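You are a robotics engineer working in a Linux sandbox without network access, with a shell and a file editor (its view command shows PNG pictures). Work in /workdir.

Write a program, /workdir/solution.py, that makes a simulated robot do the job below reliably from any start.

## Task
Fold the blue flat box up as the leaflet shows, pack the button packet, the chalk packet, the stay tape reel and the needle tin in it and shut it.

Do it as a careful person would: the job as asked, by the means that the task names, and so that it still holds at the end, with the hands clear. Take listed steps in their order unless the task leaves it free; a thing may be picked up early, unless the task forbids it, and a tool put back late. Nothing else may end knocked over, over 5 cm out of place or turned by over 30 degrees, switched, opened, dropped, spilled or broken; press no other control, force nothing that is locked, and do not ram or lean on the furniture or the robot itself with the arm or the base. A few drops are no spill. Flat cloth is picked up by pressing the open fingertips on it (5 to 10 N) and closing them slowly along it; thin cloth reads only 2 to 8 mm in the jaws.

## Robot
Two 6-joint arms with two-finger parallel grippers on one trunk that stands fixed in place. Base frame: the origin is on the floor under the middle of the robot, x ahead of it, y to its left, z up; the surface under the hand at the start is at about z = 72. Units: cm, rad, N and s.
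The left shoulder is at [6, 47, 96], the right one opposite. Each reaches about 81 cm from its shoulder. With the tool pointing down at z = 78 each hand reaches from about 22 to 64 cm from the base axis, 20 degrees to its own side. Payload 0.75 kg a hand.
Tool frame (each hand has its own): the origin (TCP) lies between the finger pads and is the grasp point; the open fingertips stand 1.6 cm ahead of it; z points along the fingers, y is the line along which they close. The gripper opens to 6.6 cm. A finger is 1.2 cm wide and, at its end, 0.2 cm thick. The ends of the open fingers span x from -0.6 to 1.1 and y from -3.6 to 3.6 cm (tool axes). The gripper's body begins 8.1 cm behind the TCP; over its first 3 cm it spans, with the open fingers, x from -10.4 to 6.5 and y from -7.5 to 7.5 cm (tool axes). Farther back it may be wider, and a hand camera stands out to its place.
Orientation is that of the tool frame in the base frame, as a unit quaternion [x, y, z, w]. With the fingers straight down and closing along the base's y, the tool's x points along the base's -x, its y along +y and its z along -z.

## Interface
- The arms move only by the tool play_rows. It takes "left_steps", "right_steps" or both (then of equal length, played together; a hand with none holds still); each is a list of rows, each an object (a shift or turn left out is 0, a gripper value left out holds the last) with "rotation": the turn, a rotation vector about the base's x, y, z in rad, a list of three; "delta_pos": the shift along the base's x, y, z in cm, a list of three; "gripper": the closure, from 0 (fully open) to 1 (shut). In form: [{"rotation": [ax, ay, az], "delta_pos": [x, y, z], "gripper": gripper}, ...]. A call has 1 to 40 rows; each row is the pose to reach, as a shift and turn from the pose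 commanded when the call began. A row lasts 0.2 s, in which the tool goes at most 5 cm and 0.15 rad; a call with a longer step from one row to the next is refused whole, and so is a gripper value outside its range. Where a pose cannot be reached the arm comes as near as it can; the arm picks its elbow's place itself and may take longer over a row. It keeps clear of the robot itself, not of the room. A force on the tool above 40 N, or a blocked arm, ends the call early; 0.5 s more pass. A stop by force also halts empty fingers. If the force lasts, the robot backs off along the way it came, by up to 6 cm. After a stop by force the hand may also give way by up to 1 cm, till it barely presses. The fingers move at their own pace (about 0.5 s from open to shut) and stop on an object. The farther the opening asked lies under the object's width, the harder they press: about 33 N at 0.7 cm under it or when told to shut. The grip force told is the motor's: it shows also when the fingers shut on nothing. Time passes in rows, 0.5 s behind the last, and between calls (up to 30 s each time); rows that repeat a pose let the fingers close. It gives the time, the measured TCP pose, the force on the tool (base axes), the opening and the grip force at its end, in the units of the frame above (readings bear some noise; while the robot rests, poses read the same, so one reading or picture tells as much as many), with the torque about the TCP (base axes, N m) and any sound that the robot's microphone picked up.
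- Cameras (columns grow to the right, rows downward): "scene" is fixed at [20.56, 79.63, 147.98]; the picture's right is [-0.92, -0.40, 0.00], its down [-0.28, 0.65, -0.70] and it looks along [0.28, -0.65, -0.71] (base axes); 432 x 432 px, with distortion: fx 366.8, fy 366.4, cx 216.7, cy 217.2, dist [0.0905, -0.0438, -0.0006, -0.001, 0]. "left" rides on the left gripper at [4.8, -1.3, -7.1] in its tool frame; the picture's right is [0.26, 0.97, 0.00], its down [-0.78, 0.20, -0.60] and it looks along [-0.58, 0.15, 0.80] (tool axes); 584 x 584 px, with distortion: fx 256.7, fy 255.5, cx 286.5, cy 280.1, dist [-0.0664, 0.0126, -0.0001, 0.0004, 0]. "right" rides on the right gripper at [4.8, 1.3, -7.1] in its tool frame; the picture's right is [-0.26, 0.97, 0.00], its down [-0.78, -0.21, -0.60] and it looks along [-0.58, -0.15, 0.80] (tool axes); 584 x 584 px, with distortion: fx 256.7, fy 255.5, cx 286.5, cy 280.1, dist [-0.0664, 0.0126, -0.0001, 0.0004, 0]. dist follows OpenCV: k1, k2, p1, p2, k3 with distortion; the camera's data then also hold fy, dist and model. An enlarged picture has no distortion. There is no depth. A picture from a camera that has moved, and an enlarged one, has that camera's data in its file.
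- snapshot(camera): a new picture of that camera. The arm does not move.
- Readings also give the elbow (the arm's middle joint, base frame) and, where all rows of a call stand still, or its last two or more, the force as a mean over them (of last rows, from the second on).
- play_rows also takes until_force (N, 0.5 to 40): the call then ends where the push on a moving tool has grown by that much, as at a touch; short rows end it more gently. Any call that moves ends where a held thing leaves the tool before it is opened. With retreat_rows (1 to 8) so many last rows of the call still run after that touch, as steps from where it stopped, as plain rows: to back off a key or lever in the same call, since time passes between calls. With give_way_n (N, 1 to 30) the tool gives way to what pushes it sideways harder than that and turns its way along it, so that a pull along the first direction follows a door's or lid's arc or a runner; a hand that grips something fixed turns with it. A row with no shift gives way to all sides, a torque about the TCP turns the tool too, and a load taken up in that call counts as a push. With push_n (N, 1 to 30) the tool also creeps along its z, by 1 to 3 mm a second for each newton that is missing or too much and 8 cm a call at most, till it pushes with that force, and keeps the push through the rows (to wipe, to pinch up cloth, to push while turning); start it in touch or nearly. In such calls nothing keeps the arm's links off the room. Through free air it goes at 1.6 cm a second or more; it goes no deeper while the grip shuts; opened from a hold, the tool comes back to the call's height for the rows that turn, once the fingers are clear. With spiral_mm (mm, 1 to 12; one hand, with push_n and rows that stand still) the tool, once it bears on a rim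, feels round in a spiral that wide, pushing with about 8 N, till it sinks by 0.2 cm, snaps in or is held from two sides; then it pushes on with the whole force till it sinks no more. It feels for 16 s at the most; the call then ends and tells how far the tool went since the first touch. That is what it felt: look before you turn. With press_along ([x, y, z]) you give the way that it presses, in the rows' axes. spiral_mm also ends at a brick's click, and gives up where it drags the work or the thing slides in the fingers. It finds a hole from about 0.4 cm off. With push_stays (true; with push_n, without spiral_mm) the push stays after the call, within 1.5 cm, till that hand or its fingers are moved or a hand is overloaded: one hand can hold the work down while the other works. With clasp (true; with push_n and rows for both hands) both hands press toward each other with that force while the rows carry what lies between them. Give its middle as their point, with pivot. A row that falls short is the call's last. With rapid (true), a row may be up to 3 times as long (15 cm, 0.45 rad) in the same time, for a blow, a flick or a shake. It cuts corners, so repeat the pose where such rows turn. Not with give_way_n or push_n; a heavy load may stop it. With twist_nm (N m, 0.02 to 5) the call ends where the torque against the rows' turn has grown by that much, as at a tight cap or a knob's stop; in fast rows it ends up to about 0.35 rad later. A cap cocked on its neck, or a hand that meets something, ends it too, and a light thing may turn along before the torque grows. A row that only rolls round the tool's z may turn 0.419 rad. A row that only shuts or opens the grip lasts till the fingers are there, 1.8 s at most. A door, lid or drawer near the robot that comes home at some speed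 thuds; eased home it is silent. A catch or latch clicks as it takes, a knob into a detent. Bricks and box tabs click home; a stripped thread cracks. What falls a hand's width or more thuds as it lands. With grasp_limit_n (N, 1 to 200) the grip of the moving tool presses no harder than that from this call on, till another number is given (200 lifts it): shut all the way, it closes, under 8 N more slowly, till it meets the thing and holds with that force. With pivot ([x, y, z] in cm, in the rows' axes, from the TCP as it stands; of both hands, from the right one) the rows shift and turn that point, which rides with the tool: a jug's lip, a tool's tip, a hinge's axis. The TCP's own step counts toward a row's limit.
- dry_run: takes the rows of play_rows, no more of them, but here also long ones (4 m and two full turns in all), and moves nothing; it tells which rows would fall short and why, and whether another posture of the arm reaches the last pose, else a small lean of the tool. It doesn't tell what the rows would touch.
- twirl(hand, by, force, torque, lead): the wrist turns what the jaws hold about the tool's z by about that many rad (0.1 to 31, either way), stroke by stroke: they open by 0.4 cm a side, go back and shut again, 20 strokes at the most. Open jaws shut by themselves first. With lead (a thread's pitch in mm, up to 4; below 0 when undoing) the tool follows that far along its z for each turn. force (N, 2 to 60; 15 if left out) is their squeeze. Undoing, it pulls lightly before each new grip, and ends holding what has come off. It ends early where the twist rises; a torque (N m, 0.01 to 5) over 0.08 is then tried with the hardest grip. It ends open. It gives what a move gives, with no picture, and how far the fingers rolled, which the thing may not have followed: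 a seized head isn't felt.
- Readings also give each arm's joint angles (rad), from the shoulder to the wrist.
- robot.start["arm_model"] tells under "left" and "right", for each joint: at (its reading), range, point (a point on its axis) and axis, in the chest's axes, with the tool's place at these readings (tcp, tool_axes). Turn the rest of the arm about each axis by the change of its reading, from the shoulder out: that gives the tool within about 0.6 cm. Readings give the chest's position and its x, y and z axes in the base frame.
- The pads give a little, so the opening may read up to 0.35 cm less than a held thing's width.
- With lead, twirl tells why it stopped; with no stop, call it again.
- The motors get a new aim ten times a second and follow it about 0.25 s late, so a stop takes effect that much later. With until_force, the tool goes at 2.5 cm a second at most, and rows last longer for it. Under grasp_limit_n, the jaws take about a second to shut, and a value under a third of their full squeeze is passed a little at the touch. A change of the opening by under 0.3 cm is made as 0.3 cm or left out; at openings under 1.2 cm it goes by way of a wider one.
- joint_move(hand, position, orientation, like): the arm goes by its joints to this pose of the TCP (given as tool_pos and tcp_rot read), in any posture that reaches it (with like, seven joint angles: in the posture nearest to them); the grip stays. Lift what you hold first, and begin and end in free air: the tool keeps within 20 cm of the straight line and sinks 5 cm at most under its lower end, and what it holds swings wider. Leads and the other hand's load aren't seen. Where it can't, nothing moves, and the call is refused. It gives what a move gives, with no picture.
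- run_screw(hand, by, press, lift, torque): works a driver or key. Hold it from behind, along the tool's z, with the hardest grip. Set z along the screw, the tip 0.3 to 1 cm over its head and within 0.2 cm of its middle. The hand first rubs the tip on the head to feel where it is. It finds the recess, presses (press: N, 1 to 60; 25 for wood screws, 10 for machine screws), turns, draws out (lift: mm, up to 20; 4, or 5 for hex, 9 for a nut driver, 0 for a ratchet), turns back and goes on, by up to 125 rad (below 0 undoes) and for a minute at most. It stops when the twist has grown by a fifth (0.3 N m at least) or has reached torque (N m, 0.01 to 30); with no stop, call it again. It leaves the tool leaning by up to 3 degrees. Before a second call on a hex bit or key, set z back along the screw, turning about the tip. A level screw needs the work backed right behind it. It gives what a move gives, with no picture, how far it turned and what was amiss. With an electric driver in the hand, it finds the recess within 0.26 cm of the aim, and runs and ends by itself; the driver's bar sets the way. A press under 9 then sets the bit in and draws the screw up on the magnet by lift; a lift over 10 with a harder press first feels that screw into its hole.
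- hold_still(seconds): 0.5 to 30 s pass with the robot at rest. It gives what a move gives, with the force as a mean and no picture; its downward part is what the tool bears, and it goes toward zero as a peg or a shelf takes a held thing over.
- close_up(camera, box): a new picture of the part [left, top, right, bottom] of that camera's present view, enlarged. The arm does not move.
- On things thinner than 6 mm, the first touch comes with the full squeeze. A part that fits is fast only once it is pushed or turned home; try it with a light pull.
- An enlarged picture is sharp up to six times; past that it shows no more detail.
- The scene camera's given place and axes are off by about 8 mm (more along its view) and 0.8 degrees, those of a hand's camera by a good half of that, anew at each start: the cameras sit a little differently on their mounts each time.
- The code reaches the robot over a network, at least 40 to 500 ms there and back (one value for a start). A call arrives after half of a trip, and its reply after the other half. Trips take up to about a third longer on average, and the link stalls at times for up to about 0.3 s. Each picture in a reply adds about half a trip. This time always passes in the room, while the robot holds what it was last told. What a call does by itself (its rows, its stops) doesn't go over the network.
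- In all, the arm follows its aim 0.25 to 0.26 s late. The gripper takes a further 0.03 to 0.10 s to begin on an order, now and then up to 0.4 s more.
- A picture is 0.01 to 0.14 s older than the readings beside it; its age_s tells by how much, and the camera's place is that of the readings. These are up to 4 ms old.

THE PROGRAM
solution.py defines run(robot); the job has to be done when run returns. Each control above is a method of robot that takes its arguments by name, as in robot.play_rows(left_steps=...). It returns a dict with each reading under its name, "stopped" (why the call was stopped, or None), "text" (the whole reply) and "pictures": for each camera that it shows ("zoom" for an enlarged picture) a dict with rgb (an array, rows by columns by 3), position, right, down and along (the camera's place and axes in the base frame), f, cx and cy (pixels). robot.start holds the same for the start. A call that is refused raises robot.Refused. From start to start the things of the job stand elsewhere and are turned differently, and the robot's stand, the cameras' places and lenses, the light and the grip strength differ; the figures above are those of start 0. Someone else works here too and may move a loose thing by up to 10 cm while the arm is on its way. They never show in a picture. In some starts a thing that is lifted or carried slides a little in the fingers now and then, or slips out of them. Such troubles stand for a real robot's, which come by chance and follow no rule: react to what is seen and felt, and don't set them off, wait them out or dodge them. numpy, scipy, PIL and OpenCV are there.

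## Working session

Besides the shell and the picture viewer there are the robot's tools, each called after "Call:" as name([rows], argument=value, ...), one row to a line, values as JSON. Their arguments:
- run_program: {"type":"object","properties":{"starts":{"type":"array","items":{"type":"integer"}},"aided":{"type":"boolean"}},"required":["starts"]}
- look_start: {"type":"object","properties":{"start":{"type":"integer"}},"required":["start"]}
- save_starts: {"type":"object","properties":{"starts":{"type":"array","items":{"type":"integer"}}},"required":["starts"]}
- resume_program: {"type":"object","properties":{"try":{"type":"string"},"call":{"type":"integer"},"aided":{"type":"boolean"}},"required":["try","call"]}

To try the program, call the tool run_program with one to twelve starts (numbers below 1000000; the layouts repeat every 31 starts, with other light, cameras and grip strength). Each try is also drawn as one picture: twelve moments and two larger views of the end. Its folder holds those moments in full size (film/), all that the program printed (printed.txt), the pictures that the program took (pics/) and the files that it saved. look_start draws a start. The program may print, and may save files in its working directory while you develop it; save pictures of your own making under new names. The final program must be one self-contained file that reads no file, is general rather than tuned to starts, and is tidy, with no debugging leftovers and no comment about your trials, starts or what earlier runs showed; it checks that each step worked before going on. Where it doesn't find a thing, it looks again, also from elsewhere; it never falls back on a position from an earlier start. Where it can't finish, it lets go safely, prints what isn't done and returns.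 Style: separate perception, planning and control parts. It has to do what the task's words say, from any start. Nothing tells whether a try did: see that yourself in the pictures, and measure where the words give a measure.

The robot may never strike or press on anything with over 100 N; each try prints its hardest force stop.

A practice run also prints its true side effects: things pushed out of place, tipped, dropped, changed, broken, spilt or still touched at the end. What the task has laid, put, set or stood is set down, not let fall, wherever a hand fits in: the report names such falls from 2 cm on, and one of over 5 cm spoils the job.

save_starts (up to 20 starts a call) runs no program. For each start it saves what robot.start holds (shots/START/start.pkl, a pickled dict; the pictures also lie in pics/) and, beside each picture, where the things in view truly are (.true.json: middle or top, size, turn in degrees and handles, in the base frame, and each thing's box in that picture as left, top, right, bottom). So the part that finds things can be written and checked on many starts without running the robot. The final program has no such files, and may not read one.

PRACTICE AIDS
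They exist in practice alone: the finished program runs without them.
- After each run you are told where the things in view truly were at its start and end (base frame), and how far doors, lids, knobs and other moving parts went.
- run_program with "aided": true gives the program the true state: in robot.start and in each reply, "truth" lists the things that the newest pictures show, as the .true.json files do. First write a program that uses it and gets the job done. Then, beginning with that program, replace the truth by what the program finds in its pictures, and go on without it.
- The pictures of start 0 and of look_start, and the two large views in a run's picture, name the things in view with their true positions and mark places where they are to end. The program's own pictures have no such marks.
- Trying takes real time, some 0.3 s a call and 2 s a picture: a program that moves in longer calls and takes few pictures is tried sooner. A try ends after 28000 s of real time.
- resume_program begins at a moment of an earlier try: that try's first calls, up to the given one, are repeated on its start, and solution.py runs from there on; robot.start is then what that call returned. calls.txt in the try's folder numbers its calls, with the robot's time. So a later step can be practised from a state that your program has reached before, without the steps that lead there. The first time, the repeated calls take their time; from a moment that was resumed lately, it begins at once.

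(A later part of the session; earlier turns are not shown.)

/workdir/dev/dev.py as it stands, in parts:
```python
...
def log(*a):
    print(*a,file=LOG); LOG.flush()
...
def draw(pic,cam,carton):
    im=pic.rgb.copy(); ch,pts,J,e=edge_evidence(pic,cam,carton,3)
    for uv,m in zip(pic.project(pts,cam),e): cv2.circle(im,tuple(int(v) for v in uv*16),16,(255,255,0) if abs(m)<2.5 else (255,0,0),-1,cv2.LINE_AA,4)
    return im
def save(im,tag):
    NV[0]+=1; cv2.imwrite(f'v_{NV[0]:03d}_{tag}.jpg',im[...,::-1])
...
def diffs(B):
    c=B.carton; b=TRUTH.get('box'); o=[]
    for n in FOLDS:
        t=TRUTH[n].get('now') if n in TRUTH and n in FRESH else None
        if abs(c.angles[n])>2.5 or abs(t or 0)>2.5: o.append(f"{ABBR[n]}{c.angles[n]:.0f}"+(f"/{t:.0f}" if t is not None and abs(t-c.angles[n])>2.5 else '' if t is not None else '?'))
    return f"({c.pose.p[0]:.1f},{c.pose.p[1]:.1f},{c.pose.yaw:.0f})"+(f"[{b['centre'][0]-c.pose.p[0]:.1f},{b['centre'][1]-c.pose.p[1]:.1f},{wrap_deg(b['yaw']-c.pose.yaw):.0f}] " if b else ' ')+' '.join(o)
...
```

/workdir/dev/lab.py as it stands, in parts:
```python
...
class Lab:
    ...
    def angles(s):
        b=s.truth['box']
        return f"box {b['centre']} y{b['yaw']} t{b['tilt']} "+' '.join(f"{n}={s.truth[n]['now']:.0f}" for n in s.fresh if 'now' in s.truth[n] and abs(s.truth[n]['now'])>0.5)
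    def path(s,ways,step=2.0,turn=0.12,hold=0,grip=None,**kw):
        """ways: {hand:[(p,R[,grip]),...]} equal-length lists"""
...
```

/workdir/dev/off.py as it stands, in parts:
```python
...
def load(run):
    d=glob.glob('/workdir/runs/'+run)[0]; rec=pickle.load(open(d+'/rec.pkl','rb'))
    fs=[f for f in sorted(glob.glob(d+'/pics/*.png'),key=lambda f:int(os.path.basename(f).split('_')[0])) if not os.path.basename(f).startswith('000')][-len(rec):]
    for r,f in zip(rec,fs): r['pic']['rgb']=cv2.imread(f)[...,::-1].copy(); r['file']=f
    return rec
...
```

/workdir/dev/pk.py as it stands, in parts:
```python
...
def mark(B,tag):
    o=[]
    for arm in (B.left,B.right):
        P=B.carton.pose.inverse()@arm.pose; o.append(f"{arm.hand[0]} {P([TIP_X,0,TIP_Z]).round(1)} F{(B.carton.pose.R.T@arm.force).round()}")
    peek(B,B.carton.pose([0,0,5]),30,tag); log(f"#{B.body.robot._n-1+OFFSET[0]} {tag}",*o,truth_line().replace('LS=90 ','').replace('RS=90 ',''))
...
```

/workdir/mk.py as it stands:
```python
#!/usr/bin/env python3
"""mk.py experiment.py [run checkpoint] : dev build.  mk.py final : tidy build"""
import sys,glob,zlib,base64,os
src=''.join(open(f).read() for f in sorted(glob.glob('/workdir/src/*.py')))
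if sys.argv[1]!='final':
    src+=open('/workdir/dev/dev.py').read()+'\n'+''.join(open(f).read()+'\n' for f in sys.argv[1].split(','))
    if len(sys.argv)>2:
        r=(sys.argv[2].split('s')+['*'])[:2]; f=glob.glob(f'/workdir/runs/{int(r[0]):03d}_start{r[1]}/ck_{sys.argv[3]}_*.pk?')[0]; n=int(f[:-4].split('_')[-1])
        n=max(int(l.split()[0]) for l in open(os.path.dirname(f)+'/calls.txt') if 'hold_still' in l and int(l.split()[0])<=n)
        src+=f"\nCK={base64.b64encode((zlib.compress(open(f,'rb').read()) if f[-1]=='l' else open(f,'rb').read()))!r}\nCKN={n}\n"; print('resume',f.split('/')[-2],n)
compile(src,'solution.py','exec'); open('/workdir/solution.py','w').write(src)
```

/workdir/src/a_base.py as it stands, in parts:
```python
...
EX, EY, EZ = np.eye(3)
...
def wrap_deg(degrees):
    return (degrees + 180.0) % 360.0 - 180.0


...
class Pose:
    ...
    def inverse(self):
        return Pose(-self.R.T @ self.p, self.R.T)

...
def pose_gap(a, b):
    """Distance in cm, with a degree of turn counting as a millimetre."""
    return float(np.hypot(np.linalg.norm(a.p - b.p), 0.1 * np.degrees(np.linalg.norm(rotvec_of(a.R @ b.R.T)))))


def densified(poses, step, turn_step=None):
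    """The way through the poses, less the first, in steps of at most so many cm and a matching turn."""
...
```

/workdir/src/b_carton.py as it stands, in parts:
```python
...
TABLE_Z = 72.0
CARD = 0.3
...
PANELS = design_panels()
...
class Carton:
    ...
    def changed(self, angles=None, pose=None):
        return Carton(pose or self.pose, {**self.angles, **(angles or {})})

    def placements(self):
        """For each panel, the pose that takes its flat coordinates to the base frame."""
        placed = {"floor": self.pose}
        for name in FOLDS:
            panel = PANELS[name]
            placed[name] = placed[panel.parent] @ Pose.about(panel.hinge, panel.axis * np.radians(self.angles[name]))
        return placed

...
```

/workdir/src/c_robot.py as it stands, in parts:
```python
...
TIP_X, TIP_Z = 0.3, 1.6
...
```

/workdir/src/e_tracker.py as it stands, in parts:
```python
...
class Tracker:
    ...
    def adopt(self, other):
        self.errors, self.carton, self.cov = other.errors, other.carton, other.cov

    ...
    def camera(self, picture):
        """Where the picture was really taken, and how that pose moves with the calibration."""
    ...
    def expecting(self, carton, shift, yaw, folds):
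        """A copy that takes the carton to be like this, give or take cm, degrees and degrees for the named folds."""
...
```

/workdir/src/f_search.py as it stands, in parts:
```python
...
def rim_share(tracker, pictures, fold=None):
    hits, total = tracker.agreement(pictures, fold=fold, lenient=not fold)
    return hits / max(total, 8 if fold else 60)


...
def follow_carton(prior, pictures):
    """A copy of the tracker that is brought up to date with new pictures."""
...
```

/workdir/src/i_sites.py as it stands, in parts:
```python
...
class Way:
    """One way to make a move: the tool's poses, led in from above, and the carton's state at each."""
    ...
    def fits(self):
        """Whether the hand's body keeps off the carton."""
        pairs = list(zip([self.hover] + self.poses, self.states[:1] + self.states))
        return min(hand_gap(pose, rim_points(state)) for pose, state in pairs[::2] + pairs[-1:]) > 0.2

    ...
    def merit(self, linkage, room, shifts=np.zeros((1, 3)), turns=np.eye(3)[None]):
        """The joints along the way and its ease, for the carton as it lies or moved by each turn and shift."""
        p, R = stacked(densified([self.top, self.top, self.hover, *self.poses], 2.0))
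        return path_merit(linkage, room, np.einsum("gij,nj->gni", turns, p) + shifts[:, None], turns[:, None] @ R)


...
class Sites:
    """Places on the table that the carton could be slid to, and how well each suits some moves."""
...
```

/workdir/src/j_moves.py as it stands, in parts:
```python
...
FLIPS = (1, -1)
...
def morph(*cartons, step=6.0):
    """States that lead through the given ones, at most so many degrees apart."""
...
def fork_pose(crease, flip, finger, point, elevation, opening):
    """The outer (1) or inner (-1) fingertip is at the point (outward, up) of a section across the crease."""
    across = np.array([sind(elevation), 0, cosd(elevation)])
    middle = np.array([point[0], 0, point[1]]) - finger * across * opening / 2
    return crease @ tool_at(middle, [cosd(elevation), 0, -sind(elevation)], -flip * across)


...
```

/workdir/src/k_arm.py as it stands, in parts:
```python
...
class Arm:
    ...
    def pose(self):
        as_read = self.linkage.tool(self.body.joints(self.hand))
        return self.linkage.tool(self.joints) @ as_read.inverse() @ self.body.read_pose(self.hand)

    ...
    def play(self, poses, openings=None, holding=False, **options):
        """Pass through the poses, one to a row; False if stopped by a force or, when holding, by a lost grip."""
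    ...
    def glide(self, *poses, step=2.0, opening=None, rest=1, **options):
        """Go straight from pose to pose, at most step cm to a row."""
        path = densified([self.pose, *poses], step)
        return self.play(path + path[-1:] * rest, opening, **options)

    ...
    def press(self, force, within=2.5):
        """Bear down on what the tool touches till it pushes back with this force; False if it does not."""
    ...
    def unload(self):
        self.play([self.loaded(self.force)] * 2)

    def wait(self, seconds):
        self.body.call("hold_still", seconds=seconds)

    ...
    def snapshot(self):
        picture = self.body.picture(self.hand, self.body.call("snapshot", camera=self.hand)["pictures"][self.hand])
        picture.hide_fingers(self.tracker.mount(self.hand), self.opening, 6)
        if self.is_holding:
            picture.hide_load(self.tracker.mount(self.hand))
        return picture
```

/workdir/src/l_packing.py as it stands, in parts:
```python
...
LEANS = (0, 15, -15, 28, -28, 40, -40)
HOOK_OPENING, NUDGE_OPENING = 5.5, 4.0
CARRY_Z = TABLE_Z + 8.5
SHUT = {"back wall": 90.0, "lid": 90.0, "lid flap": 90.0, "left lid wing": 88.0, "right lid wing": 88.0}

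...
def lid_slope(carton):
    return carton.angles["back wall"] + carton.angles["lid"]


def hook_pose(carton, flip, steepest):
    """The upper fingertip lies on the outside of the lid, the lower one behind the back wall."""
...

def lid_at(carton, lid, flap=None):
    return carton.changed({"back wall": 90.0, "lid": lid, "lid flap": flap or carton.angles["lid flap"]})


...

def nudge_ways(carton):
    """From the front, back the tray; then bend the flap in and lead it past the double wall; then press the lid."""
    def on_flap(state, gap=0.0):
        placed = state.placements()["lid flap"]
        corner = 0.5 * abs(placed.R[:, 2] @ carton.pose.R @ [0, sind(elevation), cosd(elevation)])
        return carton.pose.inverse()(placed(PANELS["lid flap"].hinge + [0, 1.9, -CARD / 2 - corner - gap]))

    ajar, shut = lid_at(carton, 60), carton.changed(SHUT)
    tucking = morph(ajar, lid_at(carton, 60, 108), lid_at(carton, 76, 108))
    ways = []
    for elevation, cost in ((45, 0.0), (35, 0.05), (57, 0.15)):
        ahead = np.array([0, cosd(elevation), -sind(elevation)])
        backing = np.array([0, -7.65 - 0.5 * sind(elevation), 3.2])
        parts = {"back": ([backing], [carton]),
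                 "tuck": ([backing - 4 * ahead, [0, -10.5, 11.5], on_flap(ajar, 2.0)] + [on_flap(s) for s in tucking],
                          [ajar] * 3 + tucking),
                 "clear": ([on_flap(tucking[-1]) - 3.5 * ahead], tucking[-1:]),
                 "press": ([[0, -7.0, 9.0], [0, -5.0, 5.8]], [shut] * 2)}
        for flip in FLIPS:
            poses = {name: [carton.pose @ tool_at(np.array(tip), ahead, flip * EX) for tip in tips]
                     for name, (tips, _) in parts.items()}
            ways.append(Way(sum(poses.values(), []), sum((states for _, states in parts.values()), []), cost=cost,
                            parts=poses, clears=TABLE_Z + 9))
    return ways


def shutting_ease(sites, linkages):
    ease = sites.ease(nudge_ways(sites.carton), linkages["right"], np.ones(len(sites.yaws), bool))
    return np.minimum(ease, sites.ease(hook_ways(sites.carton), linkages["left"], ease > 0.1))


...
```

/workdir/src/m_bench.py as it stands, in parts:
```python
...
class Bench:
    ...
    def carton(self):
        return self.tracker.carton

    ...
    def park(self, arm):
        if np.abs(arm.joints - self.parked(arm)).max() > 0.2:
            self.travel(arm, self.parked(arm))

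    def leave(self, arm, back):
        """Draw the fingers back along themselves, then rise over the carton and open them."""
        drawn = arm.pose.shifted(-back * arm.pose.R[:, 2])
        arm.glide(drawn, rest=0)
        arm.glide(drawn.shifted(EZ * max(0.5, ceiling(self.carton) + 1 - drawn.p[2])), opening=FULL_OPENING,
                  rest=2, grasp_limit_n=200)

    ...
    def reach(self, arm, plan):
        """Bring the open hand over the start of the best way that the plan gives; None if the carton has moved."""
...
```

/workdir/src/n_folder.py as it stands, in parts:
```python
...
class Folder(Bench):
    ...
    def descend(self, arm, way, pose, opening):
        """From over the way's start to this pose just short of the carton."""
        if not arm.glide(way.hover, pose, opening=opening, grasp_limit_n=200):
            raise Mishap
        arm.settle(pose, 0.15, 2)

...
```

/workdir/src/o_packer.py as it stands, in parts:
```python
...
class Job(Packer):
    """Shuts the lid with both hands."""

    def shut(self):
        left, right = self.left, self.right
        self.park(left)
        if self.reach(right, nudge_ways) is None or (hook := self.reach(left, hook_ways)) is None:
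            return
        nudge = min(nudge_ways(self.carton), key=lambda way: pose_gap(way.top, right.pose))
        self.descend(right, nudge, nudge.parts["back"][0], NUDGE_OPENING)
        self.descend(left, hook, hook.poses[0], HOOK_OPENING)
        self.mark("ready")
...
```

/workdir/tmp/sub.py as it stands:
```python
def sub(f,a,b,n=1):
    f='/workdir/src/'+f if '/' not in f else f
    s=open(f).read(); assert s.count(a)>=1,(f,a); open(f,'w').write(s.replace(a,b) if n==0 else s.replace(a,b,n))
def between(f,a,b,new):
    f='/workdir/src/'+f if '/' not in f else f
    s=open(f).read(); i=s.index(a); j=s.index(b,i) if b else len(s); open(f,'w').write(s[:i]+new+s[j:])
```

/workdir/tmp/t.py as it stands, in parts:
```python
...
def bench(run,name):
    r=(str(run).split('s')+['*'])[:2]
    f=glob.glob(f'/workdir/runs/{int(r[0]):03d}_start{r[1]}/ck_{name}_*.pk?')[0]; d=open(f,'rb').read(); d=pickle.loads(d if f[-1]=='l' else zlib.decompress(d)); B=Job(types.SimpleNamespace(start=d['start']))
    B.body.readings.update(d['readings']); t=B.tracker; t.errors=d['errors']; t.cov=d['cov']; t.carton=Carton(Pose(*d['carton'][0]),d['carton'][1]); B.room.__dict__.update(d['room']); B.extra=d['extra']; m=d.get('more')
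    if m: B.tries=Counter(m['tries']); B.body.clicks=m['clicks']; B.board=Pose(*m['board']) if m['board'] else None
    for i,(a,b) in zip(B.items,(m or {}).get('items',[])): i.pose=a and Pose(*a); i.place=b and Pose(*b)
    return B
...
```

```bash
cd /workdir && ls runs/060_start33 | grep -v '^ck_' | tr '\n' ' ' ; tail -22 runs/060_start33/log.txt; cat sheet.py
```

```text
calls.pkl calls.txt film film.png log.txt pics printed.txt solution.py v_001_fit.jpg v_002_fit.jpg v_003_fit.jpg v_004_spot_butt.jpg v_005_spot_butt.jpg v_006_spot_need.jpg v_007_spot_need.jpg v_008_spot_need.jpg v_009_spot_chal.jpg v_010_spot_chal.jpg v_011_spot_stay.jpg v_012_spot_butt.jpg v_013_spot_butt.jpg v_014_spot_stay.jpg v_015_spot_stay.jpg v_016_spot_stay.jpg v_017_spot_stay.jpg v_018_ready.jpg v_019_ajar.jpg v_020_atflap.jpg v_021_tucked.jpg v_022_lid78.jpg v_023_clear.jpg v_024_lid88.jpg v_025_pressed.jpg v_026_leftoff.jpg v_027_rightoff.jpg v_028_fit.jpg v_029_fit.jpg v_030_fit.jpg v_031_fit.jpg     e(1, 0.73) MOVED T(36.1,-12.8,73.6 y-170 t0) (31.8,9.5,-7)[-0.1,-0.6,-2] FW90 WT90/86 IW90/93 BW37? FLAP66 LS90 LFE90 LBE90? LLW85? RS90 RFE90 RBE89/83 RLW86?
t40 #906 stay tape reel right lean 28 e0.52 to [-3.9 -2.2  0.2]
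  #909 spot stay t r r6 0.97 at [ 36.  -12.5  72.8] err [-0.1  0.3  0. ]  
  #924 spot stay t r r6 0.99 at [27.4  7.5 72.3] err [-0.1  0.3  0. ]  IN [-3.9 -2.3  0.3]
    e(1, 0.73) glance 0.31 T(27.5,7.2,73.1 y-178 t0) (31.6,9.3,-8)[0.0,-0.6,-1] FW90 WT90/86 IW90/93 BW37/32 FLAP66? LS90 LFE90 LBE90 LLW85? RS90 RFE90 RBE89/83 RLW86?
checkpoint packed 926
#935 ready l [-0.1 24.1  5.2] F[0. 1. 2.] r [ 0.  -7.9  3.1] F[-1. -3.  1.] T(31.7,9.0,-8) FW=89 WT=86 IW=93 FLAP=64 LFE=90 LLW=84 RS=89 RFE=90 RLW=85
#938 ajar l [0.1 6.  4.9] F[ 0.  2. -1.] r [ 0.  -7.9  3.1] F[-2. -3.  1.] T(31.7,9.1,-8) FW=89 WT=86 IW=93 BW=90 LID=66 FLAP=64 LFE=90 LBE=90 RFE=90 RBE=90
#940 atflap l [0.  5.9 5. ] F[-0.  1. -1.] r [-0.  -7.3 12.3] F[-2. -4.  1.] T(31.6,9.0,-8) FW=89 WT=86 IW=93 BW=90 LID=66 FLAP=64 LBE=90 LLW=87 RBE=90 RLW=87
#942 tucked l [0.1 6.1 5. ] F[0. 5. 1.] r [ 0.  -6.   6.6] F[ 0. -4.  5.] T(31.7,9.4,-9) FW=89 WT=86 IW=93 BW=87 LID=85 FLAP=55 LFE=90 LBE=89 RFE=90 RBE=89
#944 lid78 l [0.1 5.8 4.4] F[-1.  8.  2.] r [ 0.  -6.2  6.4] F[-1. -5.  4.] T(31.7,9.4,-9) FW=89 WT=86 IW=93 BW=88 LID=85 FLAP=52 LFE=90 LBE=90 RFE=90 RBE=90
#946 clear l [-0.4  5.   4.5] F[-1.  3. -1.] r [-0.5 -8.6  7.6] F[ 2.  4. -4.] T(31.3,8.8,-9) FW=89 WT=86 IW=93 BW=90 LID=82 FLAP=52 LFE=90 LBE=90 RFE=90 RBE=90
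#948 lid88 l [-0.1  4.7  4.6] F[-3.  2.  2.] r [-0.5 -8.6  7.6] F[ 1.  4. -4.] T(31.5,8.5,-9) FW=89 WT=86 IW=93 BW=90 LID=83 FLAP=52 LFE=90 LBE=90 RFE=90 RBE=90
#956 pressed l [-0.   4.7  4.5] F[-3.  2.  1.] r [ 0.2 -5.   5.8] F[ 1.  1. 15.] T(31.5,8.5,-9) FW=89 WT=86 IW=93 BW=90 LID=88 FLAP=4 LFE=90 LBE=90 RFE=90 RBE=90
#959 leftoff l [-0.2  6.4 18.8] F[ 1. -1. -4.] r [ 0.2 -5.   5.8] F[ 1.  1. 15.] T(31.5,8.5,-9) FW=89 WT=86 IW=93 LID=88 FLAP=2 LFE=90 LLW=88 RS=89 RFE=90 RLW=88
#964 rightoff l [ 0.1  6.3 19.2] F[ 1. -1. -0.] r [ 0.2 -7.4 18.6] F[ 1. -1. -4.] T(31.7,8.4,-8) FW=89 WT=86 IW=93 BW=50 LID=52 FLAP=15 LFE=90 LLW=84 RFE=90 RLW=86
   unsure 2 0.53 {'BW': (94, 33, 218), 'LID': (120, 15, 115), 'FLAP': (90, 0, 0)}
   unsure 4 0.44 {'BW': (94, 82, 601), 'LID': (102, 69, 456), 'FLAP': (94, 8, 69)}
   unsure 5 0.50 {'BW': (138, 59, 356), 'LID': (121, 34, 153), 'FLAP': (93, 27, 41)}
   ! 974 joint_move stopped (left hand): the force on the tool passed its limit at 46 N (the readings are from after the stop); the commanded pose is now the measured one []
TROUBLE the arm met something on its way
end #974 clock 2009.9 real 2332
#!/usr/bin/env python3
"""sheet.py [run-substring] [pattern...] : contact sheet of the pictures of the last (or given) run -> tmp/s.png"""
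import sys,glob,os,argparse
from PIL import Image,ImageDraw
ap=argparse.ArgumentParser(); ap.add_argument('-r',default=''); ap.add_argument('-c',type=int,default=3); ap.add_argument('-s',type=int,default=440); ap.add_argument('-o',default='tmp/s.png'); ap.add_argument('-g',type=float,default=1.0); ap.add_argument('-q',action='store_true'); ap.add_argument('pat',nargs='*')
a=ap.parse_args()
d=sorted([x for x in glob.glob('/workdir/runs/*') if a.r in os.path.basename(x)],key=lambda x:int(os.path.basename(x).split('_')[0]))[-1]
fs=[f for f in sorted(glob.glob(d+'/pics/*.png')) if not os.path.basename(f).startswith('000')]+sorted(glob.glob(d+'/v_*.png'))+sorted(glob.glob(d+'/v_*.jpg'))
if a.pat: fs=[f for f in fs if any(p in os.path.basename(f) for p in a.pat)]
if not a.q and os.path.exists(d+'/log.txt'): print(open(d+'/log.txt').read())
print(d,len(fs))
fs=fs[:a.c*(4000//a.s)]
if fs:
    n=len(fs); c=min(a.c,n); W=Image.new('RGB',(c*a.s,((n+c-1)//c)*a.s))
    for i,f in enumerate(fs):
        im=Image.open(f).convert('RGB').resize((a.s,a.s),Image.LANCZOS)
        if a.g!=1: im=im.point(lambda v:255*(v/255)**a.g)
        ImageDraw.Draw(im).text((3,3),os.path.basename(f)[:-4],fill=(255,255,0)); W.paste(im,((i%c)*a.s,(i//c)*a.s))
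    W.save('/workdir/'+a.o)
```

```bash
cd /workdir && ./sheet.py -q -r 060_start33 -s 400 -c 3 ready ajar atflap tucked clear pressed; ls start0/pics; ls tmp | head -80
```

```text
/workdir/runs/060_start33 6
000_left.json
000_left.png
000_right.json
000_right.png
000_scene.json
000_scene.png
c.py
cal.pkl
cal1.py
cal2.py
calls.py
d11.png
d3.png
geo.py
grid.py
i.py
i2.py
i3.py
kid.py
lay.py
leaf.png
leaf1.png
m.py
map.py
maps.py
o1.txt
o2.txt
p.py
p2.py
p3.py
s.png
scenes.png
src_old
sub.py
t.py
u.py
v.py
```

View /workdir/tmp/s.png

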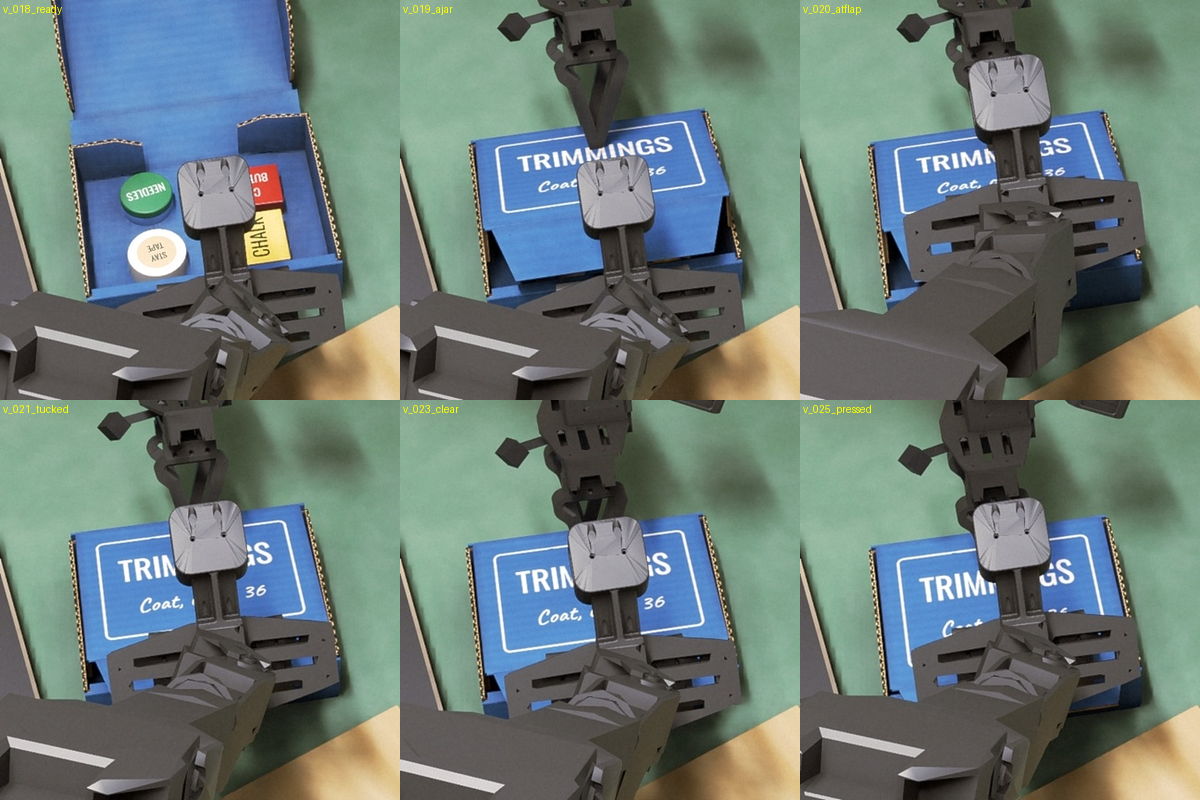

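View /workdir/tmp/leaf1.png

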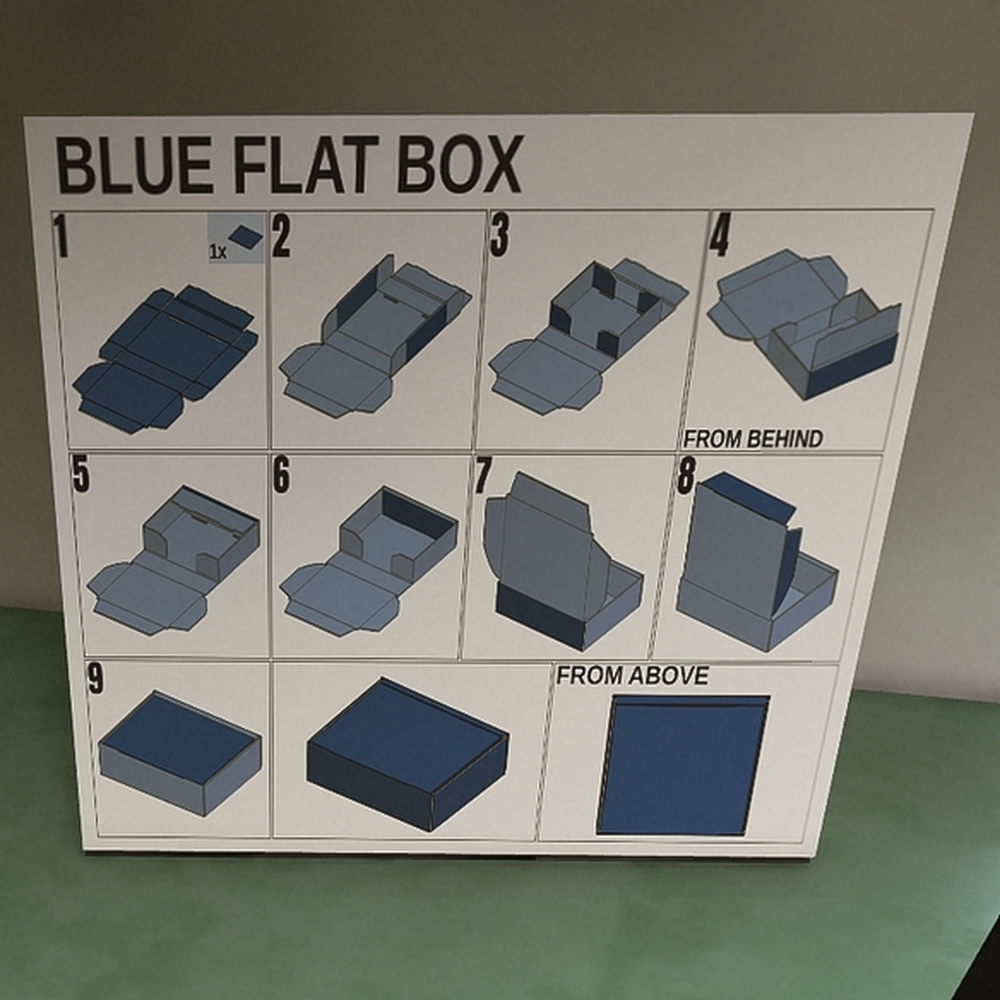

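```bash
cd /workdir && cat tmp/calls.py; cat runs/060_start33/printed.txt | tail -5; python3 - <<'E'
import json
t=json.load(open('/workdir/shots/33/pics/000_scene.true.json')) if __import__('os').path.exists('/workdir/shots/33/pics/000_scene.true.json') else None
import glob
print(glob.glob('/workdir/shots/*')[:40])
f=glob.glob('/workdir/shots/*/pics/000_scene.true.json')[0]
t=json.load(open(f))
for x in t if isinstance(t,list) else t.get('things',t): 
    if 'lid' in x['name'] or x['name']=='blue flat box': print(x)
E
```

```text
import pickle,sys,glob,numpy as np
r=sys.argv[1].split('s'); d=glob.glob(f'/workdir/runs/{int(r[0]):03d}_start{r[1] if len(r)>1 else "*"}')[0]
C=pickle.load(open(d+'/calls.pkl','rb')); n0=sum(1 for _ in open(d+'/calls.txt'))-len(C)
for i,(c,a,r) in enumerate(C,n0+1):
    if int(sys.argv[2])<=i<=int(sys.argv[3]):
        h='left' if 'left_steps' in a or a.get('hand')=='left' or a.get('camera')=='left' else 'right'
        if len(sys.argv)>4: h=sys.argv[4]
        rows=a.get(h+'_steps'); print(i,c[:6],h[0],len(rows) if rows else '',np.round(rows[-1]['delta_pos'],2) if rows else '',{k:v for k,v in a.items() if k in('until_force','grasp_limit_n','seconds')} or '',r.get(h+'_tool_pos'),r.get(h+'_wrist_force'),r.get(h+'_grip_width'),r.get(h+'_grip_force'),(r['stopped'] or '')[:50])
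['/workdir/shots/3', '/workdir/shots/8', '/workdir/shots/5', '/workdir/shots/17', '/workdir/shots/9', '/workdir/shots/2', '/workdir/shots/11', '/workdir/shots/13', '/workdir/shots/6', '/workdir/shots/14', '/workdir/shots/19', '/workdir/shots/7', '/workdir/shots/0', '/workdir/shots/10', '/workdir/shots/18', '/workdir/shots/15', '/workdir/shots/12', '/workdir/shots/16', '/workdir/shots/4', '/workdir/shots/1']
{'name': 'blue flat box', 'centre': [40.1, 34.4, 72.1], 'size': [18.3, 14.8, 0.3], 'yaw': 31.0, 'tilt': 0, 'foot_top_z': [72.0, 72.3], 'box': [158, 194, 247, 250]}
```

```bash
cd /workdir && cat src/f_search.py; cat tmp/t.py tmp/p2.py
```

```text
# ---------------------------------------------------------------- perception: finding the carton

CELL = 0.5
GRID_X, GRID_Y = np.meshgrid(np.arange(-10, 100, CELL), np.arange(-70, 90, CELL))
GRID_ORIGIN = np.array([GRID_X[0, 0], GRID_Y[0, 0]])


def seen_from_above(picture, camera, image, height=TABLE_Z, outside=0.0):
    """A map of the picture laid out on the level grid at this height."""
    points = np.stack([GRID_X, GRID_Y, np.full_like(GRID_X, height)], -1)
    pixels = picture.project(points, camera)
    sight = points - camera.p
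    pixels[sight @ camera.R[:, 2] < 0.45 * np.linalg.norm(sight, axis=-1)] = -9
    return sample(image, pixels, outside)


def shape_matches(votes, outlines, yaws):
    """For each yaw: the best mean vote that the outlines cover, the yaw, and where they then lie."""
    half, matches = int(np.linalg.norm(np.vstack(outlines)[:, :2], axis=1).max() / CELL) + 2, []
    padded = np.pad(np.float32(votes), half)
    for yaw in yaws:
        shape = np.zeros((2 * half + 1, 2 * half + 1), np.float32)
        for outline in outlines:
            corners = outline[:, :2] @ turn_deg(EZ, yaw)[:2, :2].T
            cv2.fillConvexPoly(shape, np.int32((corners / CELL + half) * 16), 1.0, shift=4)
        _, score, _, cell = cv2.minMaxLoc(cv2.matchTemplate(padded, shape, cv2.TM_CCORR))
        matches.append((score / shape.sum(), yaw, np.array(cell) * CELL + GRID_ORIGIN))
    return sorted(matches, key=lambda match: -match[0])


def blank_guesses(tracker, pictures):
    """The two likeliest poses of the flat blank, end for end; none if too little of it shows."""
    votes = np.mean([seen_from_above(picture, tracker.camera(picture)[0], (2 * picture.card - 1) * (1 - picture.hidden))
                     for picture in pictures], 0)
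    matches = shape_matches(votes, [panel.outline for panel in PANELS.values()], np.arange(-180, 180, 4.0))
    other = next(match for match in matches if abs(wrap_deg(match[1] - matches[0][1])) > 120)
    return [Carton.on_table(*place, yaw) for score, yaw, place in (matches[0], other) if score > 0.15]


def rim_share(tracker, pictures, fold=None):
    hits, total = tracker.agreement(pictures, fold=fold, lenient=not fold)
    return hits / max(total, 8 if fold else 60)


def fit_blank(tracker, pictures):
    """Set the tracker, calibration and all, by pictures of the flat blank; gives the share of the rim found."""
    trials = []
    for guess in blank_guesses(tracker, pictures):
        trials.append(copy.copy(tracker))
        trials[-1].carton = guess
        trials[-1].fit(pictures, (40, 40, 30, 30, 20, 20, 14, 10, 7, 5, 3, 3))
    tracker.adopt(max(trials, key=lambda trial: rim_share(trial, pictures), default=tracker))
    return rim_share(tracker, pictures)


class Silhouettes:
    """Scores how well a carton's outline covers the blue in some pictures."""

    SHRINK = 3

    def __init__(self, tracker, pictures):
        self.views = [(picture, tracker.camera(picture)[0], cv2.resize(
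            (2 * picture.card - 1) * (1 - picture.hidden), None, fx=1 / self.SHRINK, fy=1 / self.SHRINK,
            interpolation=cv2.INTER_AREA)) for picture in pictures]

    def score(self, carton):
        outlines = [np.linspace(c, np.roll(c, -1, 0), 3, endpoint=False, axis=1).reshape(-1, 3)
                    for c in carton.corners().values()]
        points, cuts = np.vstack(outlines), np.cumsum([len(outline) for outline in outlines])[:-1]
        total = 0.0
        for picture, camera, votes in self.views:
            pixels = np.clip((picture.project(points, camera) + 0.5) / self.SHRINK - 0.5, -1e3, 1e3)
            shape = np.zeros(votes.shape, np.uint8)
            for outline in np.split(np.int32(pixels * 16), cuts):
                cv2.fillPoly(shape, [outline], 1, shift=4)
            total += votes[shape > 0].sum()
        return total

    def climb(self, carton, folds, steps=(4.0, 2.0, 1.0, 0.5, 0.25)):
        """The best cover near this carton, by shifting it, turning it and bending the named folds."""
        def varied(base, kind, amount):
            if kind in FOLDS:
                return base.changed({kind: base.angles[kind] + 6 * amount})
            shift, yaw = {"x": (EX, 0), "y": (EY, 0), "yaw": (0 * EX, 3)}[kind]
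            return base.changed(pose=Pose(base.pose.p + amount * shift, turn_deg(EZ, yaw * amount) @ base.pose.R))

        best = self.score(carton)
        for step in steps:
            for _ in range(8):
                before = best
                for kind in ["x", "y", "yaw"] + (list(folds) if step <= 2.0 else []):
                    for trial in (varied(carton, kind, step), varied(carton, kind, -step)):
                        score = self.score(trial)
                        if score > best + 3:
                            best, carton = score, trial
                            break
                if best == before:
                    break
        return carton


def scan_fold(tracker, pictures, carton, name, span):
    """The carton with one fold set to where its edges show best."""
    def merit(angle):
        hits, total = tracker.agreement(pictures, carton.changed({name: angle}), name)
        return (hits - 0.35 * total) - 4 * ((angle - tracker.carton.angles[name]) / span) ** 2

    angles = tracker.carton.angles[name] + np.arange(-span, span + 1, 3.0)
    return carton.changed({name: max(angles[(angles > -25) & (angles < 185)], key=merit)})


def follow_carton(prior, pictures):
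    """A copy of the tracker that is brought up to date with new pictures."""
    loose = [name for name in FOLDS if prior.doubt(name) > 4]
    rough, tracker = copy.copy(prior), copy.copy(prior)
    rough.fit(pictures, (10, 7, 5, 3), Silhouettes(prior, pictures).climb(prior.carton, loose))
    guess = rough.carton
    for name in loose:
        guess = scan_fold(prior, pictures, guess, name, min(3 * prior.doubt(name), 100))
    tracker.fit(pictures, (6, 5, 4, 3, 3), guess)
    return tracker


def is_convincing(tracker, pictures, folds):
    """Whether most of the rim lies on edges, also that of each of these folds."""
    shown = [name for name in folds if tracker.agreement(pictures, fold=name)[1] > 8]
    return rim_share(tracker, pictures) > 0.62 and all(rim_share(tracker, pictures, name) > 0.3 for name in shown)
import zlib,pickle,glob,sys,types,json,time
exec(''.join(open(f).read() for f in sorted(glob.glob('/workdir/src/*.py'))))
np.set_printoptions(precision=2,suppress=True,linewidth=190)
def bench(run,name):
    r=(str(run).split('s')+['*'])[:2]
    f=glob.glob(f'/workdir/runs/{int(r[0]):03d}_start{r[1]}/ck_{name}_*.pk?')[0]; d=open(f,'rb').read(); d=pickle.loads(d if f[-1]=='l' else zlib.decompress(d)); B=Job(types.SimpleNamespace(start=d['start']))
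    B.body.readings.update(d['readings']); t=B.tracker; t.errors=d['errors']; t.cov=d['cov']; t.carton=Carton(Pose(*d['carton'][0]),d['carton'][1]); B.room.__dict__.update(d['room']); B.extra=d['extra']; m=d.get('more')
    if m: B.tries=Counter(m['tries']); B.body.clicks=m['clicks']; B.board=Pose(*m['board']) if m['board'] else None
    for i,(a,b) in zip(B.items,(m or {}).get('items',[])): i.pose=a and Pose(*a); i.place=b and Pose(*b)
    return B
def shot(s):
    st=pickle.load(open(f'/workdir/shots/{s}/start.pkl','rb')); B=Job(types.SimpleNamespace(start=st)); T={}
    for f in glob.glob(f'/workdir/shots/{s}/pics/*.true.json'):
        d=json.load(open(f)); d=d if isinstance(d,list) else d.get('things',d)
        for t in d: T[t['name']]=t
    b=T['blue flat box']; B.tracker.carton=Carton.on_table(*b['centre'][:2],b['yaw']); B.T=T
    B.room.learn(bare_table(B.tracker,[B.first['scene']]),B.carton); return B
def survey_pics(run):
    r=(str(run).split('s')+['*'])[:2]
    return [Picture(c,d,j) for c,j,d in pickle.load(open(glob.glob(f'/workdir/runs/{int(r[0]):03d}_start{r[1]}/pics.pkl')[0],'rb'))]
def truth(s):
    T={}
    for f in glob.glob(f'/workdir/shots/{s}/pics/*.true.json'):
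        d=json.load(open(f)); d=d if isinstance(d,list) else d.get('things',d)
        for t in d: T[t['name']]=t
    return T
def topview(a): return np.ascontiguousarray(a[::-1,::-1].swapaxes(0,1)[::1,:])
def layout(s):
    B=shot(s); T=B.T; bd=T.get('trimmings board') or dict(centre=np.mean([T[n]['centre'] for n in('button packet','chalk packet')],0),yaw=T['chalk packet']['yaw']); P=Pose(bd['centre'],turn_deg(EZ,bd['yaw'])); e=B.room.edge
    bare=bare_table(B.tracker,[B.first['scene']])|np.uint8((GRID_X>e)&(GRID_X<max(64,e+43))&(GRID_Y<50)&(GRID_Y>bd['centre'][1]-14))
    bare[covered_cells([P(rectangle(17,17))])>0]=0; B.room=Room(); B.room.learn(bare,B.carton); B.room.lower(P(rectangle(24,24)),3); return B
exec(open('/workdir/tmp/t.py').read())
ang={**LOCKED,'left back ear':90,'right back ear':90,'back wall':40,'lid flap':65,'left lid wing':84,'right lid wing':84}
for s in map(int,sys.argv[1:]):
    B=layout(s); t0=time.time(); B.tracker.carton=B.carton.changed(ang); L=B.tracker.linkages; o=[]
    for it in B.items: it.pose=Pose([*B.T[it.name]['centre'][:2],72.8],turn_deg(EZ,B.T[it.name]['yaw'])) if it.name in B.T else None
    def perform(move): B.tracker.carton=B.carton.changed(pose=move.goal); o.append('>(%.0f,%.0f,%.0f)'%(*move.goal.p[:2],move.goal.yaw))
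    def transfer(item,arm,way):
        item.pose=way.foot; o.append('TOP'*int(way.foot.p[2]>73)); item.place=B.carton.pose.inverse()@way.foot; o.append(f"{item.name[:2]}:{arm.hand[0]}{np.degrees(np.arccos(-way.poses[0].R[2,2])):.0f} e{way.merit(arm.linkage,B.room)[1][0]:.2f} z{way.poses[1].p[2]-72:.0f}")
    B.perform=perform; B.transfer=transfer; B.park=lambda a:0; B.search=lambda *a:0
    B.calibrate=lambda a:(B.tries.update(['calibrate']),o.append('cal'))
    try: B.pack(); o.append('|'); B.shutting_site()
    except Trouble as t: o.append(str(t))
    print(s,' '.join(o),f'{time.time()-t0:.0f}s',flush=True)
```

```bash
cd /workdir && mkdir -p bak/c7 && cp -r src dev bak/c7/ && cat tmp/sub.py && python3 - <<'E'
exec(open('/workdir/tmp/sub.py').read())
f='/workdir/src/l_packing.py'
s=open(f).read()
a=s.index('def lid_at('); b=s.index('def shutting_ease')
new='''def lid_at(carton, slope, flap=None):
    return carton.changed({"lid": slope - carton.angles["back wall"], "lid flap": flap or carton.angles["lid flap"]})


def hook_ways(carton):
    """From behind, push the back wall up and the lid over till it is ajar."""
    upright = carton.changed({"back wall": 88.0, "lid": np.clip(carton.angles["lid"], 12.0, 50.0)})
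    states = morph(carton.changed({"lid": carton.angles["lid"] - 7}), upright, carton.changed(AJAR), step=4.0)
    return [Way([hook_pose(state, flip, steepest) for state in states], states, cost=cost)
            for steepest, cost in ((135, 0.0), (125, 0.1)) for flip in FLIPS]


# The upper fingertip rides on the lid while the lower one bends the flap in and then draws out over the front wall.
# Lid's slope, flap's angle, upper fingertip's distance from the flap's crease, tool's slope, opening.
TUCK_KEYS = {"meet": [(136, 64, 1.0, 76, 4.6), (156, 64, 1.0, 76, 4.2)],
             "tuck": [(156, 78, 1.4, 62, 3.3), (156, 118, 2.1, 44, 2.7), (168, 112, 1.8, 44, 2.0)],
             "free": [(169, 95, 1.5, 55, 3.0), (170, 92, 1.5, 60, 4.4)],
             "home": [(180, 90, 1.5, 60, 4.4)]}


def tuck_ways(carton, deeper=0.0):
    """From the front: back the tray, rise over the lid when that is ajar, and shut it with its flap tucked in."""
    crease, length = carton.crease("front wall"), PANELS["lid"].length
    ajar = carton if lid_slope(carton) > 130 else carton.changed(AJAR)
    keys = {"back": [((0.45, 3.0), 55, 0.3, carton)],
            "rise": [((4.0, 7.0), 55, 0.3, ajar), ((3.5, 14.5), 65, 4.6, ajar)]}
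    for part, rows in TUCK_KEYS.items():
        for slope, flap, behind, tool_slope, opening in rows:
            state = lid_at(ajar, slope, flap)
            along = length - behind - deeper * (flap > 100)
            point = crease.inverse()(state.placements()["lid"](PANELS["lid"].hinge + [0, along, -CARD / 2]))
            keys.setdefault(part, []).append((point[[0, 2]], tool_slope, opening, state))
    ways = []
    for flip in FLIPS:
        parts = {part: [(fork_pose(crease, flip, -1, point, 180 - slope, opening), opening)
                        for point, slope, opening, _ in rows] for part, rows in keys.items()}
        ways.append(Way([pose for rows in parts.values() for pose, _ in rows],
                        [row[-1] for rows in keys.values() for row in rows], parts=parts, clears=TABLE_Z + 9))
    return ways


'''
s=s[:a]+new+s[b:]
s=s.replace('nudge_ways','tuck_ways').replace('HOOK_OPENING, NUDGE_OPENING = 5.5, 4.0','HOOK_OPENING = 5.5')
s=s.replace('SHUT = {','AJAR = {"back wall": 90.0, "lid": 53.0}\nSHUT = {')
open(f,'w').write(s)
f='/workdir/src/o_packer.py'
s=open(f).read().replace('nudge_ways','tuck_ways')
open(f,'w').write(s)
E
cat > tmp/w.py <<'E'
exec(open('/workdir/tmp/t.py').read())
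B=bench('60s33','packed'); c=B.carton; L=B.tracker.linkages
for w in tuck_ways(c):
    q,e=w.merit(L['right'],B.room); print(w.fits(),e,q[0].min(0),q[0].max(0))
for p,o in sum(w.parts.values(),[]):
    P=c.pose.inverse()@p; print(P([[TIP_X,s*o/2,TIP_Z] for s in(-1,1)])[:,1:].ravel(),o)
for w in hook_ways(c): print(w.fits(),w.merit(L['left'],B.room)[1])
S=Sites(c,B.room); e=shutting_ease(S,L)
yw=wrap_deg(S.yaws+c.pose.yaw); P=np.array([S.pose(i).p for i in range(len(yw))])
print((e>.1).sum(),(e>.3).sum(),(e>.5).sum())
for lo in range(-60,60,20):
    k=(e>.3)&(yw>=lo)&(yw<lo+20)
    if k.any(): print(lo,k.sum(),P[k].min(0),P[k].max(0))
E
python3 tmp/w.py
```

```text
def sub(f,a,b,n=1):
    f='/workdir/src/'+f if '/' not in f else f
    s=open(f).read(); assert s.count(a)>=1,(f,a); open(f,'w').write(s.replace(a,b) if n==0 else s.replace(a,b,n))
def between(f,a,b,new):
    f='/workdir/src/'+f if '/' not in f else f
    s=open(f).read(); i=s.index(a); j=s.index(b,i) if b else len(s); open(f,'w').write(s[:i]+new+s[j:])
True [0.4] [ 0.96  0.37  1.12  0.09  0.28 -0.42] [1.09 0.73 1.91 1.67 1.06 1.19]
True [-0.26] [ 0.98  0.36  1.13 -3.05 -1.06 -0.44] [ 1.1   0.72  1.92 -1.44 -0.27  1.2 ]
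[-7.85  3.   -8.1   2.83] 0.3
[-11.4    7.   -11.65   6.83] 0.3
[-10.9   14.5  -15.07  12.56] 4.6
[-1.67 13.66 -6.13 12.55] 4.6
[-4.19 10.02 -8.26  9.01] 4.2
[-3.82  9.86 -6.74  8.31] 3.3
[-3.18  9.58 -5.06  7.63] 2.7
[-4.26  7.33 -5.65  5.89] 2.0
[-4.6   7.18 -7.05  5.46] 3.0
[-4.64  6.97 -8.45  4.77] 4.4
[-4.85  4.85 -8.66  2.65] 4.4
True [0.97]
True [0.97]
True [0.93]
True [0.97]
68 31 7
-20 7 [31.44  8.03 72.01] [39.44 12.03 72.01]
0 24 [27.99  5.99 72.01] [37.99 11.99 72.01]
```

```bash
cd /workdir && python3 - <<'E'
exec(open('/workdir/tmp/sub.py').read())
between('o_packer.py','    def shut(self):',None,'''    def trace(self, arm, keys, step):
        """Go through poses, each with its opening."""
        for pose, opening in keys:
            path = densified([arm.pose, pose], step, 0.07)
            self.play(arm, path + path[-1:] * 2, [*np.linspace(arm.opening, opening, len(path) + 1)[1:], opening, opening])

    def shut(self):
        left, right = self.left, self.right
        self.park(left)
        if self.reach(right, tuck_ways) is None or (hook := self.reach(left, hook_ways)) is None:
            return
        index = np.argmin([pose_gap(way.top, right.pose) for way in tuck_ways(self.carton)])
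        tuck = tuck_ways(self.carton)[index]
        self.descend(right, tuck, *tuck.parts["back"][0])
        self.descend(left, hook, hook.poses[0], HOOK_OPENING)
        left.glide(*hook.poses[1:], step=0.7, rest=3)
        self.mark("ajar")
        self.trace(right, tuck.parts["rise"][:1], 1.5)
        pictures = [right.snapshot(), left.snapshot()]
        self.trace(right, tuck.parts["rise"][1:], 1.5)
        pictures.append(right.snapshot())
        prior = self.tracker.expecting(self.carton.changed(AJAR), 0.5, 3, {"back wall": 2.5, "lid": 7, "lid flap": 7})
        self.tracker.adopt(follow_carton(prior, pictures))
        self.note(pictures)
        tuck = tuck_ways(self.carton)[index]
        for part, step in (("meet", 0.8), ("tuck", 0.4), ("free", 0.4)):
            for key in tuck.parts[part]:
                self.trace(right, [key], step)
                self.mark(part)
        self.note([right.snapshot()])
        self.trace(right, tuck.parts["home"], 0.4)
        self.mark("home")
        right.press(10 * EZ, 4.0)
        self.mark("pressed")
        self.leave(left, 4.0)
        right.wait(25)
        right.unload()
        self.leave(right, 3.0)
        self.mark("rightoff")
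''')
open('/workdir/dev/pk.py','a').write('''def note(B,pictures):
    log('   note',[f'{rim_share(B.tracker,[p]):.2f}' for p in pictures],diffs(B))
    for p in pictures: save(draw(p,B.tracker.camera(p)[0],B.carton),'note')
Job.note=note
''')
E
cat > dev/x.py <<'E'
def experiment(B):
    global PICS,VERB
    B.shut()
    B.park(B.left); B.park(B.right); B.left.wait(30); B.mark('end')
E
./mk.py dev/pk.py,dev/x.py 60s33 packed
```

```text
resume 060_start33 926
```

Call:
resume_program(try="060_start33", call=926, aided=true)

```text
start 33: the program ran to its end; ended at 2035 s after 53 calls; force stops 0; side effects: none; picture: runs/061_start33/film.png
truly, at the start (base frame, cm): blue flat box middle [41.8, 26.8, 72.1], turned -20.0 degrees; button packet middle [40.3, -6.9, 73.6], turned -167.0 degrees; blue flat box inside top [41.8, 26.9, 72.3], turned -20.0 degrees; chalk packet middle [33.9, -17.3, 73.6], turned -167.0 degrees; stay tape reel middle [31.9, -8.9, 73.6], turned -167.0 degrees; needle tin middle [42.3, -15.3, 73.6], turned -167.0 degrees; trimmings board middle [37.1, -12.1, 72.4], turned -167.0 degrees; blue flat box front wall middle [38.4, 17.6, 72.1], turned to -0.0 degrees (shut 90.0, open 0.0); blue flat box wall top middle [37.5, 15.0, 72.1], turned to -0.0 degrees (shut 90.0, open 0.0); blue flat box inner wall middle [36.6, 12.6, 72.1], turned to 0.0 degrees (shut 90.0, open 0.0); blue flat box left front ear middle [27.6, 21.3, 72.1], turned to -0.0 degrees (shut 90.0, open 0.0); blue flat box right front ear middle [49.2, 13.5, 72.1], turned to -0.0 degrees (shut 90.0, open 0.0); blue flat box left side middle [30.9, 30.7, 72.1], turned to 0.0 degrees (shut 90.0, open 0.0); blue flat box right side middle [52.6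, 22.9, 72.1], turned to 0.0 degrees (shut 90.0, open 0.0); blue flat box back wall middle [45.1, 36.0, 72.1], turned to -0.0 degrees (shut 90.0, open 0.0); blue flat box left back ear middle [34.2, 39.8, 72.1], turned to 0.0 degrees (shut 90.0, open 0.0)
truly, at the end (base frame, cm): blue flat box middle [31.7, 9.0, 72.1], turned -9.0 degrees; work basket middle [59.5, -43.0, 76.5], turned 0.0 degrees; beige shorts middle [61.6, -42.4, 75.7], its own corners (two of the hem, then the upper outer ends) [[62.6, -37.8, 72.5], [49.6, -38.7, 72.5], [49.8, -49.2, 73.0], [64.6, -51.7, 72.6]], the middle of its top edge [54.0, -44.4, 72.5], 18% lying open; trimmings board middle [37.1, -12.1, 72.4], turned -167.0 degrees
truly, parts that move: blue flat box front wall turns from 90 (shut) to 0 (open) degrees: -0 at the start, -0 to 92.6 on the way, 89.4 at the end; blue flat box wall top turns from 90 (shut) to 0 (open) degrees: -0 at the start, -0 to 97.3 on the way, 86.3 at the end; blue flat box inner wall turns from 90 (shut) to 0 (open) degrees: 0 at the start, 0 to 106.1 on the way, 92.8 at the end; blue flat box left front ear turns from 90 (shut) to 0 (open) degrees: -0 at the start, -7.2 to 147.5 on the way, 89.6 at the end; blue flat box right front ear turns from 90 (shut) to 0 (open) degrees: -0 at the start, -12.7 to 151 on the way, 89.6 at the end; blue flat box left side turns from 90 (shut) to 0 (open) degrees: 0 at the start, 0 to 139.6 on the way, 89.7 at the end; blue flat box right side turns from 90 (shut) to 0 (open) degrees: 0 at the start, 0 to 142.2 on the way, 89.7 at the end; blue flat box back wall turns from 90 (shut) to 0 (open) degrees: -0 at the start, -1.2 to 90.6 on the way, 87.5 at the end
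```

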